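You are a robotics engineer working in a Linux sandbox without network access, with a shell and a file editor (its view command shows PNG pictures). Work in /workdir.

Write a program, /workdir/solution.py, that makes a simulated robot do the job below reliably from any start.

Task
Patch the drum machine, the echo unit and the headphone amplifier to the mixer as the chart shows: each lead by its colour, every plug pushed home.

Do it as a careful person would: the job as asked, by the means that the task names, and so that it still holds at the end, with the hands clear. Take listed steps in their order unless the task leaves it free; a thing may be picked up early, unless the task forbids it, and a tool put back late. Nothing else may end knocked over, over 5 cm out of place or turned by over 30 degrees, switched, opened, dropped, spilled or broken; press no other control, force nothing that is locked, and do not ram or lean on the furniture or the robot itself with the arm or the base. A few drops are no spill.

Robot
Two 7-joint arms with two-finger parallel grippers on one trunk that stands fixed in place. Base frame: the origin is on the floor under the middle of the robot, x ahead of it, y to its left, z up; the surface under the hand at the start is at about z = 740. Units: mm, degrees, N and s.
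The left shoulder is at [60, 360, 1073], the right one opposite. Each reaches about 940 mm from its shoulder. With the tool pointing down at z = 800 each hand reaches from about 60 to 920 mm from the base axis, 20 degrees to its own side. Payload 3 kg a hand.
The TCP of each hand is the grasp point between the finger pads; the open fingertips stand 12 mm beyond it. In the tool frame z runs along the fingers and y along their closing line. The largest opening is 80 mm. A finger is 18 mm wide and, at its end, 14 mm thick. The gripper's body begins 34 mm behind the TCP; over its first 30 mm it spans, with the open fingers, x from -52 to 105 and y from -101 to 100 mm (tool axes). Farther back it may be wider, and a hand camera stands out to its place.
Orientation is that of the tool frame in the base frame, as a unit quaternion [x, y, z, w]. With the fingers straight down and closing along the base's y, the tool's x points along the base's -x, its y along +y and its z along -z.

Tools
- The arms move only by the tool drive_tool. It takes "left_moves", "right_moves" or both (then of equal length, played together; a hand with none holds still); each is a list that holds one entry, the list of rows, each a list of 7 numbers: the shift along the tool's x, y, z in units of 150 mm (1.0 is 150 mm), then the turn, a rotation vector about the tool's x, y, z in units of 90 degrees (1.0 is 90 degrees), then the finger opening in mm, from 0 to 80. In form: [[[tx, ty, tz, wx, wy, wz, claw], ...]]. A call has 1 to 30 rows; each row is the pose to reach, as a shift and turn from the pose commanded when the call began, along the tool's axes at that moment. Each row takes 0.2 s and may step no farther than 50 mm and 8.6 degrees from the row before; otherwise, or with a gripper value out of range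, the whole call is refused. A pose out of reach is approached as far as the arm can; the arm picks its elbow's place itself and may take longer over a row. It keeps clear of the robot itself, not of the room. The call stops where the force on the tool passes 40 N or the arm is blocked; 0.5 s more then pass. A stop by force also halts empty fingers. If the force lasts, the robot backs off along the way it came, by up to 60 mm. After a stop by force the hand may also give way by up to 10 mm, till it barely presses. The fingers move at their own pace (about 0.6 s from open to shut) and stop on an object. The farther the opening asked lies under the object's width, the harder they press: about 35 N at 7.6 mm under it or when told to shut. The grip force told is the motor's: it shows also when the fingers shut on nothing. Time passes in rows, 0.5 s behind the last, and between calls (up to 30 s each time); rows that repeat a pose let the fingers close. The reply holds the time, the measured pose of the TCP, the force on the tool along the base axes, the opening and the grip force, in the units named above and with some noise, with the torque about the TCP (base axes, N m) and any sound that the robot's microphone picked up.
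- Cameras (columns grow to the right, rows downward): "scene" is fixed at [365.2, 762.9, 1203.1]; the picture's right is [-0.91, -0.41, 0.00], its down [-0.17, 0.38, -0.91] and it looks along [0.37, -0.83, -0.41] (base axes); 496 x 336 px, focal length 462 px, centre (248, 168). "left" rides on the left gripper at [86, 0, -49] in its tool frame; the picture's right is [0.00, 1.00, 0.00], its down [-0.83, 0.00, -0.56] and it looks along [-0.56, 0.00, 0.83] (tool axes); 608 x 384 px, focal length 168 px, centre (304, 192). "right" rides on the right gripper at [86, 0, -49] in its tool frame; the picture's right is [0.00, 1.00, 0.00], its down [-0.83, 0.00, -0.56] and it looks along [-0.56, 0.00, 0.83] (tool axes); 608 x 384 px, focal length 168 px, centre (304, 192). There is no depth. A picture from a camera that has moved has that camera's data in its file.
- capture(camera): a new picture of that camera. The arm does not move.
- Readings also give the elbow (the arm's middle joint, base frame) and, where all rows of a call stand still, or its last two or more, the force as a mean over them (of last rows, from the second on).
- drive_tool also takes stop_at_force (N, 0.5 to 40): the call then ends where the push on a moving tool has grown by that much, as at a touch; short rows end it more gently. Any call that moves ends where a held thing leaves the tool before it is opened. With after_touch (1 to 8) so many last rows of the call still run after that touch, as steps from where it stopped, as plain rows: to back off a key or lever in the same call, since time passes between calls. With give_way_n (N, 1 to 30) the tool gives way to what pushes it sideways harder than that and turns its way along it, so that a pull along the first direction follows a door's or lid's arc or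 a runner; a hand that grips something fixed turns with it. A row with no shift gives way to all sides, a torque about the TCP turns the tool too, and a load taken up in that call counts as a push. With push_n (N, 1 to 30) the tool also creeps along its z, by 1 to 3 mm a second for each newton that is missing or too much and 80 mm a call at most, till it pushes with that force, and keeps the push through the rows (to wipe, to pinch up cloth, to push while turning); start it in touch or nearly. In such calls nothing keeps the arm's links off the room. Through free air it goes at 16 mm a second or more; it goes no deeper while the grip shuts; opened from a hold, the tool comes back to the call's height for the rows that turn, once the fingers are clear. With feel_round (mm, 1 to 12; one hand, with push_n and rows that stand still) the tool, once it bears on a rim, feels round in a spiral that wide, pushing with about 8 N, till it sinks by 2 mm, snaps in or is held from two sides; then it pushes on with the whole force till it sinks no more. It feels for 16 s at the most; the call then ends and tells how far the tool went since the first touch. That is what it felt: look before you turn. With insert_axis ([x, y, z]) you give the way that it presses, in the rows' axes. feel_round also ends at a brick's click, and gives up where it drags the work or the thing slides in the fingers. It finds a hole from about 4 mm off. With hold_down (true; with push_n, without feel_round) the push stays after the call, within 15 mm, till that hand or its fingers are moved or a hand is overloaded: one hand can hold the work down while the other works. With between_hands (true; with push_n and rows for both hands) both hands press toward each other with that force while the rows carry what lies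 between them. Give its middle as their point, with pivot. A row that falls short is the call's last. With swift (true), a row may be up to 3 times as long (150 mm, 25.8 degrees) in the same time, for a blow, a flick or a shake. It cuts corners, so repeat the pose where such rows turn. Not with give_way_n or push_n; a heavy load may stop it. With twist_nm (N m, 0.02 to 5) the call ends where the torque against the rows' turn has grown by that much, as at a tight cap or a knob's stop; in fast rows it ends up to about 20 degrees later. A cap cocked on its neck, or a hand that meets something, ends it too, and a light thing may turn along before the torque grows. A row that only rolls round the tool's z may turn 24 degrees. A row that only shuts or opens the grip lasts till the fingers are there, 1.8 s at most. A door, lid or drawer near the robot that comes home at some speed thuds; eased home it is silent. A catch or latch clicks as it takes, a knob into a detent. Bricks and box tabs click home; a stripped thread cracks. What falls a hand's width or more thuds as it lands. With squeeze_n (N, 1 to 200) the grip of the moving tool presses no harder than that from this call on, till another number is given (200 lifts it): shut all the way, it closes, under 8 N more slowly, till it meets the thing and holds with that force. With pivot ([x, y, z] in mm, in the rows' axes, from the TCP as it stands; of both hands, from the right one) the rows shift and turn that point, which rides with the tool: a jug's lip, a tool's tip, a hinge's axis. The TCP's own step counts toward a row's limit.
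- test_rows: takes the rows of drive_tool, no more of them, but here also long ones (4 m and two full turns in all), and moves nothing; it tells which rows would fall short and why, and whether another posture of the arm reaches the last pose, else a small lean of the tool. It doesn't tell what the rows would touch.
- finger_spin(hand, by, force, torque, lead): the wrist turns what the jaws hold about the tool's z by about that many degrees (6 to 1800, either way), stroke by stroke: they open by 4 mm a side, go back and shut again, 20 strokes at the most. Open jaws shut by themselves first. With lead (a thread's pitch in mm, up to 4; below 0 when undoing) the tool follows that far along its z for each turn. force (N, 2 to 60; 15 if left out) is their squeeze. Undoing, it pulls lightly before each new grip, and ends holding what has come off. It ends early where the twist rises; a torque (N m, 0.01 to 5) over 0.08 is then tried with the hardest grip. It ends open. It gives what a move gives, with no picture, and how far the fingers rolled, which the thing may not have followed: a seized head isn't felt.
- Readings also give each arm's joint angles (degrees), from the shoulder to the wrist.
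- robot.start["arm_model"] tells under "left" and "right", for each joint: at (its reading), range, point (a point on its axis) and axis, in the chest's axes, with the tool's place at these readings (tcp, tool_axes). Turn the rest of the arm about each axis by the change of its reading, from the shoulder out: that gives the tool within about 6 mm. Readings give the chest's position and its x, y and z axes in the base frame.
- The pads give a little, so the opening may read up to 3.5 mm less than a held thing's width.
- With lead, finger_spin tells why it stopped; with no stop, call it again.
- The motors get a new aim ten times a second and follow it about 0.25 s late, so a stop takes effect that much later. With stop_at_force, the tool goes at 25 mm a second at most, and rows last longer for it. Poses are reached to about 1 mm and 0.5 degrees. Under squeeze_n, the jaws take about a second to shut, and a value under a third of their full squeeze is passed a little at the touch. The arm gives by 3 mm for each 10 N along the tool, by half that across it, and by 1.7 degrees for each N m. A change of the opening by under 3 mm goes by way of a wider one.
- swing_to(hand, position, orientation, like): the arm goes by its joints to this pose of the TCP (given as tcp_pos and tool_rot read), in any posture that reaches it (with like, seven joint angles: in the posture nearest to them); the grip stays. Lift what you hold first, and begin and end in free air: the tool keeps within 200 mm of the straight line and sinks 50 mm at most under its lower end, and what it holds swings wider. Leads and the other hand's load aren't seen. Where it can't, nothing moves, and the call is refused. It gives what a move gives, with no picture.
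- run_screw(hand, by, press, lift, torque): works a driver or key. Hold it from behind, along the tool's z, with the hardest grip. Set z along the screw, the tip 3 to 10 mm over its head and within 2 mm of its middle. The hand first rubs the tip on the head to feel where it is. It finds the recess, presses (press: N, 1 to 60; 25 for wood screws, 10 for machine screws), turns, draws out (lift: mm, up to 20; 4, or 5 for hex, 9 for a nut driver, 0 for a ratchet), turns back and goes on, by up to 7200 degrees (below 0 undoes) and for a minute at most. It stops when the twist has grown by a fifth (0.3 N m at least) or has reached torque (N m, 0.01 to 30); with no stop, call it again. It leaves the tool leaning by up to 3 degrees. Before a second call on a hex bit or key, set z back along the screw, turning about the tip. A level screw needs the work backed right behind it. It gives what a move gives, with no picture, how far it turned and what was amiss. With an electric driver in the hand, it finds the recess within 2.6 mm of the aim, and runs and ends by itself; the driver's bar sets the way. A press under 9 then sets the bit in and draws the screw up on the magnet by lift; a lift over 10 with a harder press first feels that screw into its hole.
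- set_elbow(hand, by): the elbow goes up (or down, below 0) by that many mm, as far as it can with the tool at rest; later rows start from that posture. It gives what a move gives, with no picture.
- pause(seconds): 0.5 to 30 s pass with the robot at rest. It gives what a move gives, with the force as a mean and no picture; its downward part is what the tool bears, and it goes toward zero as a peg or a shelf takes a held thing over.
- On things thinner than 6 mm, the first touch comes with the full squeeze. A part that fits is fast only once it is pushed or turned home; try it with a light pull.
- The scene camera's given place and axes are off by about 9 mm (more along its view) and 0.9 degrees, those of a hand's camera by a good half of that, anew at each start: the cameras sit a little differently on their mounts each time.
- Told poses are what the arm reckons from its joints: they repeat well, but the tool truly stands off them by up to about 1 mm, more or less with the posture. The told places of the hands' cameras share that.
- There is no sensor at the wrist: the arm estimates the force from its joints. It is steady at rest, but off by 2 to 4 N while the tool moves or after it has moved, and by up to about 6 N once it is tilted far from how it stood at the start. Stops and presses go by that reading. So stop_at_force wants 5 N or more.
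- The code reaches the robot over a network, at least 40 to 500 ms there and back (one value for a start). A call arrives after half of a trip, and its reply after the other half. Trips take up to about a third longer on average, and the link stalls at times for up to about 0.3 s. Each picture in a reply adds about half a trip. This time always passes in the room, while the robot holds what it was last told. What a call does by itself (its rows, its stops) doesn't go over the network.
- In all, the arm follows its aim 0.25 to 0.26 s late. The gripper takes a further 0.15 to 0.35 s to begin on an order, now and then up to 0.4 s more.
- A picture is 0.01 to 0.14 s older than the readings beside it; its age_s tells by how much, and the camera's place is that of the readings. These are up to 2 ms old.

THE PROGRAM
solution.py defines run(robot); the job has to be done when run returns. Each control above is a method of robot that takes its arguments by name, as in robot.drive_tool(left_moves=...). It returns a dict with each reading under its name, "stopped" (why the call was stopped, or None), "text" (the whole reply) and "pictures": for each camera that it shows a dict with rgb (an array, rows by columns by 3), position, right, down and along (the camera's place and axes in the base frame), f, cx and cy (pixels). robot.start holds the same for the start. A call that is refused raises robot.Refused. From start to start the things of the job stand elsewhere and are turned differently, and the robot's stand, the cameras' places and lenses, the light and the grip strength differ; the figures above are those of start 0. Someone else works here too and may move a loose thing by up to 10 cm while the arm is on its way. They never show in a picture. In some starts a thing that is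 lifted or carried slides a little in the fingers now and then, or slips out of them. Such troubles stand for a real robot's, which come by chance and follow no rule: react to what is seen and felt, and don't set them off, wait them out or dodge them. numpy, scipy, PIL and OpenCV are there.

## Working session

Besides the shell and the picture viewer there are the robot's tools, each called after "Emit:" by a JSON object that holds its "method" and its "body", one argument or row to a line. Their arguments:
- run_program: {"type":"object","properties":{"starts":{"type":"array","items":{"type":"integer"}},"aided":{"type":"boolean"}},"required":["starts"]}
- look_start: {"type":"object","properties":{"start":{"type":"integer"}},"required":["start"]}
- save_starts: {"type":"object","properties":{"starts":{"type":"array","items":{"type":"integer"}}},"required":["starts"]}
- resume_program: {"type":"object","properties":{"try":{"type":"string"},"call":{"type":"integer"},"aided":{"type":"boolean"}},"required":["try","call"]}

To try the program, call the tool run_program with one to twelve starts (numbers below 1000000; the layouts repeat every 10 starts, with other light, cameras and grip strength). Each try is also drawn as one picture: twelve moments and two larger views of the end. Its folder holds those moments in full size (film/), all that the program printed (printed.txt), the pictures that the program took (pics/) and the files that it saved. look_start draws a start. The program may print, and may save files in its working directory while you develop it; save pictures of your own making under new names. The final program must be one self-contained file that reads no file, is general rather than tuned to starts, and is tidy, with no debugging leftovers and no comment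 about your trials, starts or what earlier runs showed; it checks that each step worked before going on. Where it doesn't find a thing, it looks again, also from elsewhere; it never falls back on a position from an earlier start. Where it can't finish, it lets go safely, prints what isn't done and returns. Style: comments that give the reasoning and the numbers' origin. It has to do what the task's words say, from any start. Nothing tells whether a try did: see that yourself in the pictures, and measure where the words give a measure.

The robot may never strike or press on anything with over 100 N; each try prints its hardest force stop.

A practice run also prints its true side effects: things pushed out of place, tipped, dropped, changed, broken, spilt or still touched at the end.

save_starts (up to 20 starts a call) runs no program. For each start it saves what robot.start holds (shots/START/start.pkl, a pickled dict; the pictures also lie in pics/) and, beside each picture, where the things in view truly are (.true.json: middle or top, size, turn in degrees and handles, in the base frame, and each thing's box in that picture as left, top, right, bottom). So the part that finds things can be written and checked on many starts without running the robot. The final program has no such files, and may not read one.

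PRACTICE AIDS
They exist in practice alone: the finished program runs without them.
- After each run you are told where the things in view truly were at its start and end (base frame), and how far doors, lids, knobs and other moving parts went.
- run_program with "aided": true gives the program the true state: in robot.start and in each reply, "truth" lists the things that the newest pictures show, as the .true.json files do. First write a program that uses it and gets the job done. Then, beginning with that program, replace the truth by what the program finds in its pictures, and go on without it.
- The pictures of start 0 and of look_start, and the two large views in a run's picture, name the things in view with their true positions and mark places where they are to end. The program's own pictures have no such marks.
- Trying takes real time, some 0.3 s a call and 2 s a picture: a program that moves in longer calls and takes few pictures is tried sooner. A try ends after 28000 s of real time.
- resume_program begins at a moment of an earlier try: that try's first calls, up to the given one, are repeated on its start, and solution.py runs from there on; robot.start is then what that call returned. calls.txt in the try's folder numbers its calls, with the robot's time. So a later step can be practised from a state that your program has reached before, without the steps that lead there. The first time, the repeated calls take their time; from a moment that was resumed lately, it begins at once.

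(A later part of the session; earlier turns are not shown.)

Emit:
{"method": "run_program", "body": {
  "starts": [21,22,23,27,28,29,30,34,35]
}}

```text
start 21: the program ran to its end; ended at 1789 s after 1006 calls; force stops 0; side effects: none; picture: runs/026_start21/film.png
truly, at the start (base frame, mm): red patch lead middle [708.0, 91.0, 743.0]; red jack plug middle [673.0, 257.0, 747.0], turned 104.0 degrees; red jack plug middle [742.0, -74.0, 746.0], turned 22.0 degrees; orange patch lead middle [751.0, 181.0, 743.0]; orange jack plug middle [721.0, 347.0, 746.0], turned -171.0 degrees; orange jack plug middle [781.0, 15.0, 746.0], turned 30.0 degrees; yellow patch lead middle [791.0, 172.0, 743.0]; yellow jack plug middle [759.0, 337.0, 746.0], turned -170.0 degrees; yellow jack plug middle [823.0, 6.0, 746.0], turned 12.0 degrees; green patch lead middle [870.0, 151.0, 743.0]; green jack plug middle [878.0, 320.0, 746.0], turned -179.0 degrees; green jack plug middle [862.0, -18.0, 746.0], turned 177.0 degrees; blue patch lead middle [757.0, -365.0, 743.0]; blue jack plug middle [749.0, -197.0, 746.0], turned 2.0 degrees; blue jack plug middle [765.0, -534.0, 746.0], turned -19.0 degrees; purple patch lead middle [805.0, -344.0, 743.0]
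truly, at the end (base frame, mm): red patch lead middle [715.0, 68.0, 876.0]; red jack plug middle [695.0, 108.0, 796.0], turned -90.0 degrees; red jack plug middle [685.0, -5.0, 801.0], turned 136.0 degrees; orange patch lead middle [686.0, 62.0, 863.0]; orange jack plug middle [652.0, 106.0, 796.0], turned 90.0 degrees; orange jack plug middle [642.0, -6.0, 801.0], turned -58.0 degrees; yellow patch lead middle [721.0, 25.0, 871.0]; yellow jack plug middle [697.0, 66.0, 796.0], turned -90.0 degrees; yellow jack plug middle [685.0, -50.0, 801.0], turned 132.0 degrees; green patch lead middle [654.0, 13.0, 832.0]; green jack plug middle [653.0, 65.0, 796.0], turned -86.0 degrees; green jack plug middle [642.0, -50.0, 801.0], turned 136.0 degrees; blue patch lead middle [728.0, -225.0, 858.0]; blue jack plug middle [685.0, -145.0, 801.0], turned 45.0 degrees; blue jack plug middle [692.0, -288.0, 796.0], turned -86.0 degrees; purple patch lead middle [685.0, -222.0, 820.0]
All eight leads are patched.

start 22: the program ran to its end; ended at 4344 s after 2493 calls; force stops 0; side effects: none; picture: runs/026_start22/film.png
truly, at the start (base frame, mm): red patch lead middle [742.0, 176.0, 743.0]; red jack plug middle [732.0, 344.0, 746.0], turned 163.0 degrees; red jack plug middle [753.0, 7.0, 746.0], turned 5.0 degrees; orange patch lead middle [783.0, 195.0, 743.0]; orange jack plug middle [771.0, 364.0, 746.0], turned -177.0 degrees; orange jack plug middle [795.0, 26.0, 746.0], turned 5.0 degrees; yellow patch lead middle [825.0, 224.0, 743.0]; yellow jack plug middle [824.0, 393.0, 746.0], turned 180.0 degrees; yellow jack plug middle [827.0, 55.0, 746.0], turned 1.0 degrees; green patch lead middle [868.0, 207.0, 743.0]; green jack plug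 middle [878.0, 376.0, 746.0], turned 180.0 degrees; green jack plug middle [857.0, 38.0, 746.0], turned 176.0 degrees; blue patch lead middle [744.0, -238.0, 743.0]; blue jack plug middle [743.0, -69.0, 746.0], turned 0.0 degrees; blue jack plug middle [746.0, -407.0, 746.0], turned -21.0 degrees; purple patch lead middle [776.0, -307.0, 743.0]
truly, at the end (base frame, mm): red patch lead middle [715.0, 113.0, 872.0]; red jack plug middle [693.0, 165.0, 796.0], turned -97.0 degrees; red jack plug middle [694.0, 35.0, 801.0], turned 143.0 degrees; orange patch lead middle [659.0, 118.0, 883.0]; orange jack plug middle [651.0, 170.0, 796.0], turned -96.0 degrees; orange jack plug middle [651.0, 38.0, 801.0], turned 164.0 degrees; yellow patch lead middle [721.0, 73.0, 868.0]; yellow jack plug middle [689.0, 123.0, 796.0], turned -97.0 degrees; yellow jack plug middle [692.0, -9.0, 801.0], turned 128.0 degrees; green patch lead middle [665.0, 61.0, 885.0]; green jack plug middle [646.0, 128.0, 796.0], turned -97.0 degrees; green jack plug middle [649.0, -7.0, 801.0], turned 133.0 degrees; blue patch lead middle [721.0, -192.0, 863.0]; blue jack plug middle [687.0, -104.0, 801.0], turned 31.0 degrees; blue jack plug middle [697.0, -249.0, 796.0], turned -90.0 degrees; purple patch lead middle [669.0, -170.0, 851.0]
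Not done: the black lead is not in RIGHT of the mixer.

start 23: the program ran to its end; ended at 1400 s after 822 calls; force stops 0; side effects: none; picture: runs/026_start23/film.png
truly, at the start (base frame, mm): red patch lead middle [729.0, 273.0, 743.0]; red jack plug middle [704.0, 440.0, 746.0], turned 8.0 degrees; red jack plug middle [753.0, 106.0, 746.0], turned 179.0 degrees; orange patch lead middle [787.0, 228.0, 743.0]; orange jack plug middle [780.0, 397.0, 746.0], turned -178.0 degrees; orange jack plug middle [795.0, 59.0, 746.0], turned 4.0 degrees; yellow patch lead middle [825.0, 245.0, 743.0]; yellow jack plug middle [822.0, 414.0, 746.0], turned -180.0 degrees; yellow jack plug middle [828.0, 76.0, 746.0], turned 2.0 degrees; green patch lead middle [890.0, 248.0, 743.0]; green jack plug middle [909.0, 416.0, 746.0], turned 177.0 degrees; green jack plug middle [871.0, 80.0, 746.0], turned 173.0 degrees; blue patch lead middle [753.0, -259.0, 743.0]; blue jack plug middle [761.0, -91.0, 746.0], turned -3.0 degrees; blue jack plug middle [746.0, -428.0, 746.0], turned -24.0 degrees; purple patch lead middle [778.0, -185.0, 743.0]
truly, at the end (base frame, mm): red patch lead middle [711.0, 162.0, 884.0]; red jack plug middle [697.0, 209.0, 796.0], turned -90.0 degrees; red jack plug middle [698.0, 90.0, 801.0], turned 135.0 degrees; orange patch lead middle [673.0, 165.0, 880.0]; orange jack plug middle [654.0, 209.0, 796.0], turned -88.0 degrees; orange jack plug middle [655.0, 89.0, 801.0], turned 140.0 degrees; yellow patch lead middle [720.0, 117.0, 879.0]; yellow jack plug middle [697.0, 167.0, 796.0], turned -90.0 degrees; yellow jack plug middle [699.0, 45.0, 801.0], turned 139.0 degrees; green patch lead middle [683.0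, 118.0, 875.0]; green jack plug middle [654.0, 167.0, 796.0], turned -89.0 degrees; green jack plug middle [656.0, 44.0, 801.0], turned 137.0 degrees; blue patch lead middle [721.0, -122.0, 882.0]; blue jack plug middle [701.0, -50.0, 801.0], turned 42.0 degrees; blue jack plug middle [697.0, -190.0, 796.0], turned -87.0 degrees; purple patch lead middle [697.0, -128.0, 822.0]
All eight leads are patched.

start 27: the program ran to its end; ended at 1514 s after 819 calls; force stops 0; side effects: none; picture: runs/026_start27/film.png
truly, at the start (base frame, mm): red patch lead middle [738.0, 54.0, 743.0]; red jack plug middle [725.0, 222.0, 746.0], turned -177.0 degrees; red jack plug middle [752.0, -114.0, 746.0], turned -177.0 degrees; orange patch lead middle [791.0, 72.0, 744.0]; orange jack plug middle [811.0, 237.0, 746.0], turned -126.0 degrees; orange jack plug middle [795.0, -97.0, 746.0], turned -3.0 degrees; yellow patch lead middle [846.0, 72.0, 743.0]; yellow jack plug middle [848.0, 241.0, 746.0], turned 179.0 degrees; yellow jack plug middle [845.0, -97.0, 746.0], turned 1.0 degrees; green patch lead middle [791.0, 141.0, 743.0]; green jack plug middle [770.0, 308.0, 746.0], turned -54.0 degrees; green jack plug middle [817.0, -25.0, 746.0], turned -148.0 degrees; blue patch lead middle [728.0, -418.0, 743.0]; blue jack plug middle [736.0, -249.0, 746.0], turned -3.0 degrees; blue jack plug middle [721.0, -586.0, 746.0], turned -24.0 degrees; purple patch lead middle [787.0, -401.0, 743.0]
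truly, at the end (base frame, mm): red patch lead middle [710.0, 20.0, 879.0]; red jack plug middle [691.0, 62.0, 796.0], turned -88.0 degrees; red jack plug middle [685.0, -55.0, 801.0], turned 133.0 degrees; orange patch lead middle [658.0, 4.0, 867.0]; orange jack plug middle [648.0, 60.0, 796.0], turned -132.0 degrees; orange jack plug middle [642.0, -55.0, 801.0], turned -168.0 degrees; yellow patch lead middle [715.0, -21.0, 874.0]; yellow jack plug middle [693.0, 20.0, 796.0], turned -90.0 degrees; yellow jack plug middle [685.0, -100.0, 801.0], turned 139.0 degrees; green patch lead middle [653.0, -46.0, 887.0]; green jack plug middle [650.0, 18.0, 796.0], turned -88.0 degrees; green jack plug middle [642.0, -100.0, 801.0], turned 134.0 degrees; blue patch lead middle [710.0, -272.0, 879.0]; blue jack plug middle [685.0, -195.0, 801.0], turned 36.0 degrees; blue jack plug middle [684.0, -340.0, 796.0], turned -89.0 degrees; purple patch lead middle [682.0, -272.0, 821.0]
All eight leads are patched.

start 28: the program ran to its end; ended at 1643 s after 822 calls; force stops 0; side effects: none; picture: runs/026_start28/film.png
truly, at the start (base frame, mm): red patch lead middle [730.0, 147.0, 743.0]; red jack plug middle [717.0, 316.0, 746.0], turned -166.0 degrees; red jack plug middle [742.0, -21.0, 746.0], turned 6.0 degrees; orange patch lead middle [807.0, 110.0, 744.0]; orange jack plug middle [804.0, 279.0, 746.0], turned -89.0 degrees; orange jack plug middle [811.0, -59.0, 746.0], turned -165.0 degrees; yellow patch lead middle [808.0, 192.0, 743.0]; yellow jack plug middle [785.0, 360.0, 746.0], turned -171.0 degrees; yellow jack plug middle [831.0, 25.0, 746.0], turned -41.0 degrees; green patch lead middle [855.0, 102.0, 743.0]; green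 jack plug middle [855.0, 271.0, 746.0], turned -177.0 degrees; green jack plug middle [855.0, -67.0, 746.0], turned 180.0 degrees; blue patch lead middle [746.0, -341.0, 743.0]; blue jack plug middle [763.0, -173.0, 746.0], turned -6.0 degrees; blue jack plug middle [728.0, -509.0, 746.0], turned -28.0 degrees; purple patch lead middle [793.0, -382.0, 743.0]
truly, at the end (base frame, mm): red patch lead middle [695.0, 67.0, 884.0]; red jack plug middle [683.0, 113.0, 796.0], turned -97.0 degrees; red jack plug middle [685.0, -5.0, 801.0], turned 145.0 degrees; orange patch lead middle [649.0, 67.0, 884.0]; orange jack plug middle [640.0, 117.0, 796.0], turned -94.0 degrees; orange jack plug middle [642.0, -5.0, 801.0], turned 136.0 degrees; yellow patch lead middle [702.0, 24.0, 880.0]; yellow jack plug middle [679.0, 71.0, 796.0], turned -96.0 degrees; yellow jack plug middle [685.0, -50.0, 801.0], turned 137.0 degrees; green patch lead middle [661.0, 14.0, 884.0]; green jack plug middle [636.0, 75.0, 796.0], turned -95.0 degrees; green jack plug middle [642.0, -50.0, 801.0], turned 141.0 degrees; blue patch lead middle [728.0, -216.0, 877.0]; blue jack plug middle [685.0, -145.0, 801.0], turned 41.0 degrees; blue jack plug middle [718.0, -282.0, 796.0], turned -88.0 degrees; purple patch lead middle [700.0, -218.0, 837.0]
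All eight leads are patched.

start 29: the program ran to its end; ended at 1709 s after 829 calls; force stops 0; side effects: none; picture: runs/026_start29/film.png
truly, at the start (base frame, mm): red patch lead middle [734.0, 137.0, 743.0]; red jack plug middle [733.0, 305.0, 746.0], turned 178.0 degrees; red jack plug middle [734.0, -33.0, 746.0], turned 179.0 degrees; orange patch lead middle [774.0, 54.0, 743.0]; orange jack plug middle [794.0, 222.0, 746.0], turned 172.0 degrees; orange jack plug middle [753.0, -113.0, 746.0], turned -6.0 degrees; yellow patch lead middle [825.0, 96.0, 743.0]; yellow jack plug middle [837.0, 264.0, 746.0], turned 175.0 degrees; yellow jack plug middle [812.0, -73.0, 746.0], turned -3.0 degrees; green patch lead middle [884.0, 35.0, 743.0]; green jack plug middle [881.0, 204.0, 746.0], turned -176.0 degrees; green jack plug middle [887.0, -134.0, 746.0], turned -179.0 degrees; blue patch lead middle [745.0, -383.0, 743.0]; blue jack plug middle [749.0, -215.0, 746.0], turned -2.0 degrees; blue jack plug middle [741.0, -552.0, 746.0], turned -23.0 degrees; purple patch lead middle [788.0, -437.0, 743.0]
truly, at the end (base frame, mm): red patch lead middle [704.0, 27.0, 879.0]; red jack plug middle [679.0, 76.0, 796.0], turned -89.0 degrees; red jack plug middle [688.0, -52.0, 801.0], turned 132.0 degrees; orange patch lead middle [654.0, 25.0, 884.0]; orange jack plug middle [636.0, 75.0, 796.0], turned -88.0 degrees; orange jack plug middle [645.0, -51.0, 801.0], turned 135.0 degrees; yellow patch lead middle [710.0, -14.0, 874.0]; yellow jack plug middle [681.0, 34.0, 796.0], turned -89.0 degrees; yellow jack plug middle [687.0, -97.0, 801.0], turned 132.0 degrees; green patch lead middle [665.0, -28.0, 882.0]; green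 jack plug middle [638.0, 33.0, 796.0], turned -89.0 degrees; green jack plug middle [644.0, -96.0, 801.0], turned 133.0 degrees; blue patch lead middle [724.0, -268.0, 870.0]; blue jack plug middle [687.0, -192.0, 801.0], turned 47.0 degrees; blue jack plug middle [693.0, -335.0, 796.0], turned -85.0 degrees; purple patch lead middle [665.0, -264.0, 862.0]
All eight leads are patched.

start 30: the program ran to its end; ended at 2650 s after 1571 calls; force stops 0; side effects: none; picture: runs/026_start30/film.png
truly, at the start (base frame, mm): red patch lead middle [716.0, 115.0, 743.0]; red jack plug middle [669.0, 277.0, 747.0], turned 109.0 degrees; red jack plug middle [763.0, -48.0, 746.0], turned -1.0 degrees; orange patch lead middle [800.0, 170.0, 743.0]; orange jack plug middle [803.0, 338.0, 746.0], turned 178.0 degrees; orange jack plug middle [797.0, 1.0, 746.0], turned 0.0 degrees; yellow patch lead middle [871.0, 89.0, 745.0]; yellow jack plug middle [928.0, 249.0, 746.0], turned 165.0 degrees; yellow jack plug middle [811.0, -69.0, 746.0], turned -19.0 degrees; green patch lead middle [870.0, 126.0, 743.0]; green jack plug middle [871.0, 293.0, 746.0], turned -21.0 degrees; green jack plug middle [860.0, -39.0, 746.0], turned -47.0 degrees; blue patch lead middle [767.0, -347.0, 744.0]; blue jack plug middle [749.0, -179.0, 746.0], turned -178.0 degrees; blue jack plug middle [783.0, -515.0, 746.0], turned -6.0 degrees; purple patch lead middle [766.0, -368.0, 743.0]
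truly, at the end (base frame, mm): red patch lead middle [740.0, 42.0, 871.0]; red jack plug middle [703.0, 115.0, 796.0], turned -95.0 degrees; red jack plug middle [758.0, -59.0, 801.0], turned 136.0 degrees; orange patch lead middle [690.0, 36.0, 876.0]; orange jack plug middle [660.0, 118.0, 796.0], turned -94.0 degrees; orange jack plug middle [715.0, -61.0, 801.0], turned 138.0 degrees; yellow patch lead middle [741.0, -19.0, 868.0]; yellow jack plug middle [700.0, 73.0, 796.0], turned -140.0 degrees; yellow jack plug middle [760.0, -104.0, 801.0], turned -177.0 degrees; green patch lead middle [702.0, -15.0, 875.0]; green jack plug middle [657.0, 76.0, 796.0], turned -95.0 degrees; green jack plug middle [717.0, -106.0, 801.0], turned 137.0 degrees; blue patch lead middle [841.0, -238.0, 875.0]; blue jack plug middle [765.0, -199.0, 802.0], turned 52.0 degrees; blue jack plug middle [870.0, -298.0, 797.0], turned -11.0 degrees; purple patch lead middle [860.0, -233.0, 818.0]
Not done: the black lead is not in RIGHT of the mixer.

start 34: the program ran to its end; ended at 2086 s after 1202 calls; force stops 0; side effects: mix green lead a on the floor; mix green lead b on the floor; picture: runs/026_start34/film.png
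truly, at the start (base frame, mm): red patch lead middle [758.0, 233.0, 743.0]; red jack plug middle [756.0, 402.0, 746.0], turned 179.0 degrees; red jack plug middle [761.0, 64.0, 746.0], turned 179.0 degrees; orange patch lead middle [796.0, 238.0, 743.0]; orange jack plug middle [797.0, 407.0, 746.0], turned 179.0 degrees; orange jack plug middle [796.0, 69.0, 746.0], turned 1.0 degrees; yellow patch lead middle [837.0, 221.0, 743.0]; yellow jack plug middle [842.0, 390.0, 746.0], turned 178.0 degrees; yellow jack plug middle [831.0, 52.0, 746.0], turned -1.0 degrees; green patch lead middle [901.0, 193.0, 743.0]; green jack plug middle [931.0, 360.0, 746.0], turned 173.0 degrees; green jack plug middle [872.0, 27.0, 746.0], turned 170.0 degrees; blue patch lead middle [758.0, -248.0, 744.0]; blue jack plug middle [764.0, -80.0, 746.0], turned 167.0 degrees; blue jack plug middle [762.0, -417.0, 746.0], turned -72.0 degrees; purple patch lead middle [790.0, -187.0, 743.0]
truly, at the end (base frame, mm): red patch lead middle [710.0, 154.0, 880.0]; red jack plug middle [709.0, 216.0, 796.0], turned -94.0 degrees; red jack plug middle [696.0, 89.0, 801.0], turned 131.0 degrees; orange patch lead middle [673.0, 157.0, 884.0]; orange jack plug middle [667.0, 218.0, 796.0], turned -94.0 degrees; orange jack plug middle [653.0, 93.0, 801.0], turned 135.0 degrees; yellow patch lead middle [720.0, 111.0, 884.0]; yellow jack plug middle [707.0, 174.0, 796.0], turned 176.0 degrees; yellow jack plug middle [692.0, 45.0, 801.0], turned -142.0 degrees; blue patch lead middle [715.0, -130.0, 869.0]; blue jack plug middle [684.0, -50.0, 801.0], turned 27.0 degrees; blue jack plug middle [676.0, -192.0, 796.0], turned -89.0 degrees; purple patch lead middle [667.0, -103.0, 842.0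]; purple jack plug middle [641.0, -46.0, 801.0], turned 38.0 degrees; purple jack plug middle [633.0, -190.0, 796.0], turned -87.0 degrees; pink patch lead middle [708.0, -206.0, 862.0]
Not done: the green lead is not in CH 4 of the mixer.

start 35: the program ran to its end; ended at 2282 s after 1259 calls; force stops 0; side effects: none; picture: runs/026_start35/film.png
truly, at the start (base frame, mm): red patch lead middle [747.0, 113.0, 743.0]; red jack plug middle [740.0, 282.0, 746.0], turned -179.0 degrees; red jack plug middle [755.0, -55.0, 746.0], turned -179.0 degrees; orange patch lead middle [782.0, 63.0, 743.0]; orange jack plug middle [779.0, 232.0, 746.0], turned -180.0 degrees; orange jack plug middle [785.0, -106.0, 746.0], turned 2.0 degrees; yellow patch lead middle [828.0, 120.0, 743.0]; yellow jack plug middle [822.0, 289.0, 746.0], turned -179.0 degrees; yellow jack plug middle [835.0, -49.0, 746.0], turned 3.0 degrees; green patch lead middle [877.0, 42.0, 743.0]; green jack plug middle [913.0, 207.0, 746.0], turned 171.0 degrees; green jack plug middle [841.0, -123.0, 746.0], turned 167.0 degrees; blue patch lead middle [742.0, -374.0, 743.0]; blue jack plug middle [758.0, -205.0, 746.0], turned -6.0 degrees; blue jack plug middle [726.0, -542.0, 746.0], turned -27.0 degrees; purple patch lead middle [823.0, -275.0, 745.0]
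truly, at the end (base frame, mm): red patch lead middle [713.0, 25.0, 881.0]; red jack plug middle [687.0, 74.0, 796.0], turned -94.0 degrees; red jack plug middle [706.0, -53.0, 801.0], turned 136.0 degrees; orange patch lead middle [668.0, 25.0, 882.0]; orange jack plug middle [644.0, 76.0, 796.0], turned -94.0 degrees; orange jack plug middle [663.0, -51.0, 801.0], turned 133.0 degrees; yellow patch lead middle [725.0, -12.0, 866.0]; yellow jack plug middle [685.0, 32.0, 796.0], turned -93.0 degrees; yellow jack plug middle [704.0, -98.0, 801.0], turned 145.0 degrees; green patch lead middle [680.0, -23.0, 877.0]; green jack plug middle [642.0, 34.0, 796.0], turned -94.0 degrees; green jack plug middle [661.0, -96.0, 801.0], turned 142.0 degrees; blue patch lead middle [734.0, -277.0, 863.0]; blue jack plug middle [700.0, -193.0, 801.0], turned 28.0 degrees; blue jack plug middle [697.0, -338.0, 796.0], turned -91.0 degrees; purple patch lead middle [681.0, -274.0, 860.0]
Not done: the black lead is not in RIGHT of the mixer.
```

```bash
cd /workdir; ls; wc -l src/*.py; ls runs 2>/dev/null | tail
```

```text
__pycache__
build.sh
cal.pkl
cal0.pkl
cal0.py
crop.py
dev.py
ed.py
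exp.py
ik.py
kin.py
lib0.py
mkres.py
mont.py
pics
plugs.pkl
runs
seg.py
shots
solution.py
src
src_v1
src_v2
src_v3
src_v4
start0
sv.py
t1.py
t10.py
t11.py
t12.py
t13.py
t14.py
t15.py
t16.py
t17.py
t18.py
t19.py
t2.py
t20.py
t21.py
t22.py
t23.py
t24.py
t25.py
t26.py
t27.py
t28.py
t29.py
t3.py
t30.py
t31.py
t32.py
t33.py
t34.py
t35.py
t36.py
t37.py
t38.py
t39.py
t4.py
t40.py
t5.py
t6.py
t7.py
t8.py
t9.py
tools.py
tr.py
v
z_dev.py
   94 src/a_base.py
  183 src/b_boxes.py
  249 src/c_leads.py
  117 src/d_room.py
  192 src/e_arms.py
  183 src/f_grasp.py
  696 src/g_job.py
 1714 total
025_start19
026_start21
026_start22
026_start23
026_start27
026_start28
026_start29
026_start30
026_start34
026_start35
```

```bash
cd /workdir; cat tr.py; cat seg.py; python tr.py 026 | cut -c1-220 | head -150
```

```text
import sys,re,glob,os
# condensed log: one line per plug_one
for d in sorted(glob.glob(f'runs/{sys.argv[1]}*')):
    out=[];cur=None
    for l in open(d+'/log.txt'):
        l=l.rstrip()
        if l.startswith('=='):
            m=re.match(r'== (\w+) (.*) wide=(\w)\w+ t=(\d+) c=(\d+) v=(\d+)',l); cur=[f'{m[1][:3]} c{m[5]} v{m[6]}','']; out.append(cur)
        elif cur is None:
            if not l.startswith(' '): out.append(['pre',l[:80]])
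        elif l.startswith('  aim'): cur[1]+='|'
        elif l.startswith('  push'): cur[1]+='S' if 'SNAP' in l else 'p'
        elif l.startswith(('  rake','  free_lead','  lay_down')): cur[1]+=' '+l.split()[0]+' '
        elif l.startswith('  track'): cur[1]+=' '+re.sub(' +',' ',l)[:45]+' '
        elif l.startswith('  note run up') and float(l.split()[3])>1: cur[1]+=' plough%.0f '%float(l.split()[3])
        elif l.startswith('  !'): cur[1]+=l.strip()[:25]
        elif not l.startswith(' '): cur[1]+=' <'+l.split(': ',1)[-1][:70]+'>'
    ok=lambda c: re.fullmatch(r'(\|p{0,2}Sp?){2}( <All eight leads are patched.>)?',c[1])
    print(d[5:], 'clean:',sum(bool(ok(c)) for c in out), 'DONE' if out and 'All eight' in out[-1][1] else 'NOT DONE')
    for b in [' '.join(c) for c in out if not ok(c)][:int(sys.argv[2]) if len(sys.argv)>2 else 99]: print('   ',b[:220])
# seg.py run fromcall tocall [width]
import sys,glob,re
d=glob.glob(f'runs/{sys.argv[1]}*')[0]; on=False; w=int(sys.argv[4]) if len(sys.argv)>4 else 190
for l in open(d+'/log.txt'):
    m=re.match(r'==.* c=(\d+)',l)
    if m: on=int(sys.argv[2])<=int(m[1])<=int(sys.argv[3])
    if on and not l.startswith('  swing') and '_trouble' not in l: print(re.sub(r' +',' ',l.rstrip())[:w])Traceback (most recent call last):
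  File "/workdir/tr.py", line 8, in <module>
    m=re.match(r'== (\w+) (.*) wide=(\w)\w+ t=(\d+) c=(\d+) v=(\d+)',l); cur=[f'{m[1][:3]} c{m[5]} v{m[6]}','']; out.append(cur)
                                                                                 ~^^^
TypeError: 'NoneType' object is not subscriptable
```

```bash
cd /workdir; cat z_dev.py; grep -h '^==' runs/026_start22/log.txt | head -30
```

```text
# ======== development hooks
import pickle, time, traceback
np.set_printoptions(precision=1, suppress=True, linewidth=200)
N = [0]
_print = print
def print(*a):
    with open("log.txt", "a") as f: _print(*a, file=f)
_look = Arms.look
def dump(name, obj):
    pickle.dump(obj, open(name, "wb"))
def vstate(v):
    return dict(rgb=v.rgb.astype(np.uint8), f=v.f, centre=v.centre, told_eye=v.told_eye, told_axes=v.told_axes, hand=v.hand, tcp=v.tcp,
                tool=v.tool, opening=v.opening, white=v.white, eye=v.eye, axes=v.axes)
def look(self, hand, tag=""):
    v = _look(self, hand); N[0] += 1
    import sys
    tag = tag or sys._getframe(1).f_code.co_name.strip("<>")
    v.truth = self.told.get("truth"); v.name = f"v{N[0]:03d}_{hand[0]}_{tag}"
    dump(v.name + ".pkl", dict(vstate(v), truth=v.truth, told={k: x for k, x in self.told.items() if k not in ("pictures", "arm_model", "truth", "text")}))
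    return v
Arms.look = look
def scene(self, tag):
    p = self.arms.call("capture", camera="scene")["pictures"]["scene"]
    cv2.imwrite(f"s{N[0]:03d}_{tag}.png", np.asarray(p["rgb"])[..., ::-1])
def mark(self, tag, *hands, **more):
    T = f"t={self.arms.told['t']:.0f} c={CALLS[0]}"
    if tag == "plans":
        print("  plugs", *[f"{p.middle} b{bearing(p.axis):.0f} z{p.axis[2]:.2f} s{p.score:.2f};" for p in more["plugs"]], "plans", *[f"{c:.1f} {g.tcp} {lean_and_yaw('left', g.axes, 0).round()};" for c, g in more["plans"]], T)
        return
    if tag == "ready":
        dump(f"state{CALLS[0]:04d}.pkl", state(self))
        return print("== ready", more["colour"], *[f"{p.middle} b{bearing(p.axis):.0f} s{p.score:.2f};" for p in more["plugs"]], T, f"v={N[0]}")
    if tag == "note":
        return print("  note", *hands)
    if tag == "push":
        r = more["reply"]; h = hands[0]
        print("  push", self.arms.pose(h)[0] - more["hole"] - HOLD * UP, r[h + "_ft_force"], "stop" if r["stopped"] else "", "SNAP" if "snap" in str(r.get("heard")) else "", T)
        return
    if tag == "rubbed": print("  rubbed", T)
    if tag in MARKS:
        for h in hands:
            v = self.arms.look(h, tag)
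            near = [t for t in (v.truth or []) if "jack plug" in t["name"] and np.linalg.norm(np.array(t["centre"]) - v.tcp) < 35]
            print(f"  [{v.name} {T} w={self.arms.width(h):.1f} F={self.arms.told[h + '_ft_force']} M={self.arms.told[h + '_wrist_torque']} q3={self.arms.joints(h)[2]}]", *[((np.array(t["centre"]) - v.tcp) @ v.tool, t["yaw"], t["tilt"]) for t in near])
    if tag in SCENES:
        scene(self, tag)
CALLS = [0]
_call = Arms.call
def call(self, control, **a):
    reply = _call(self, control, **a)
    CALLS[0] += 1
    if reply.get("heard") and "snap" not in reply["heard"]: print("  !", reply["heard"], reply["t"], CALLS[0])
    if control == "swing_to": print("  swing", a["hand"], np.array(self.joints(a["hand"])), reply["stopped"])
    return reply
Arms.call = call
_plug_one = Job.plug_one
def plug_one(self, colour, wide):
    print(f"== {colour} {self.open_ends(colour)[0][1]} wide={wide} t={self.arms.told['t']:.0f} c={CALLS[0]} v={N[0]}")
    dump(f"state{CALLS[0]:04d}.pkl", state(self))
    return _plug_one(self, colour, wide)
Job.plug_one = plug_one
def state(job):
    r = job.room
    return dict(boxes={n: (b.middle.tolist(), float(b.yaw)) for n, b in r.boxes.items()}, chart=(r.chart.foot.tolist(), float(r.chart.yaw)), edge=float(r.edge), plugged=dict(r.plugged),
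                mounts={h: m.tolist() for h, m in job.arms.mounts.items()}, whites={h: m.tolist() for h, m in job.arms.whites.items()}, opening={h: float(o) for h, o in job.arms.opening.items()})
def restore(job, d):
    job.room = Room({n: Box(n, *p) for n, p in d["boxes"].items()}, Chart(*d["chart"]), d["edge"]); job.room.plugged = d["plugged"]
    job.arms.mounts = {h: np.array(m) for h, m in d["mounts"].items()}; job.arms.whites = {h: np.array(m, np.float32) for h, m in d["whites"].items()}; job.arms.opening = d["opening"]
for _n in ("free_lead", "rake", "aim", "lay_down"):
    def _w(self, *a, _f=getattr(Job, _n), _n=_n):
        print("  " + _n, *[x.name if isinstance(x, Box) else [p[0] for p in x[::3]] if isinstance(x, list) else x[:, 2] if getattr(x, "shape", 0) == (3, 3) else x for x in a])
        return _f(self, *a)
    setattr(Job, _n, _w)
Job.mark = mark
def saveroom(job):
    r = job.room
    dump("room.pkl", dict(boxes={n: (b.middle, b.yaw) for n, b in r.boxes.items()}, chart=(r.chart.foot, r.chart.yaw), edge=r.edge, mounts=job.arms.mounts, whites=job.arms.whites))
_track = Room.track
def track(self, box, views, lost=False):
    old = np.append(box.middle, box.yaw); _track(self, box, views, lost); d = np.append(box.middle, box.yaw) - old
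    if np.abs(d).max() > 2.5: print("  track", box.name, d)
Room.track = track
MARKS = "trouble lifted".split(); SCENES = "trouble".split()
_survey = Job.survey
def survey(self, shift):
    _survey(self, shift); saveroom(self)
Job.survey = survey
_run = run
def run(robot):
    try:
        _run(robot)
    finally:
        _print(open("log.txt").read().splitlines()[-1][:100])
== ready yellow [824.2 391.2 746. ] b91 s0.94; [826.7  56.8 746. ] b-89 s0.91; t=46 c=35 v=21
== ready red [731.9 341.7 746. ] b94 s0.96; [752.3   8.7 746. ] b-86 s0.94; t=46 c=35 v=21
== ready green [857.7  40.5 746. ] b-93 s0.97; [878.  372.3 746. ] b87 s0.96; t=46 c=35 v=21
== ready orange [771.2 360.5 746. ] b94 s0.95; [794.9  28.5 746. ] b-86 s0.95; t=46 c=35 v=21
== ready blue [ 747.2 -404.1  746. ] b-90 s0.93; [742.6 -70.5 746. ] b91 s0.91; t=70 c=46 v=26
== ready purple [ 783.8 -140.   746. ] b88 s0.96; [ 771.3 -473.5  746. ] b-93 s0.96; t=70 c=46 v=26
== ready pink [ 837.8 -494.9  746. ] b-89 s0.96; [ 823.3 -161.   746. ] b95 s0.93; t=70 c=46 v=26
== ready black [820.7 -87.  746. ] b102 s0.94; [ 879.7 -415.5  746. ] b-80 s0.88; t=70 c=46 v=26
== yellow HAT wide=False t=83 c=47 v=26
== red KICK wide=False t=243 c=137 v=38
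== green TOM wide=False t=408 c=228 v=50
== orange SNARE wide=False t=575 c=327 v=62
== blue IN wide=False t=741 c=424 v=74
== blue IN wide=True t=775 c=446 v=82
== blue IN wide=False t=858 c=484 v=96
== purple OUT wide=False t=1016 c=576 v=108
== pink LEFT wide=False t=1179 c=667 v=120
== pink LEFT wide=True t=1399 c=777 v=136
== pink LEFT wide=True t=1456 c=812 v=152
== pink LEFT wide=True t=1557 c=868 v=168
== pink LEFT wide=True t=1604 c=899 v=182
== pink LEFT wide=True t=1652 c=931 v=196
== pink LEFT wide=True t=1701 c=962 v=210
== pink LEFT wide=True t=1750 c=994 v=224
== pink LEFT wide=True t=1797 c=1025 v=238
== black RIGHT wide=False t=1845 c=1057 v=252
== black RIGHT wide=True t=1990 c=1134 v=268
== black RIGHT wide=True t=2168 c=1234 v=292
== black RIGHT wide=True t=2337 c=1330 v=316
== black RIGHT wide=True t=2502 c=1424 v=340
```

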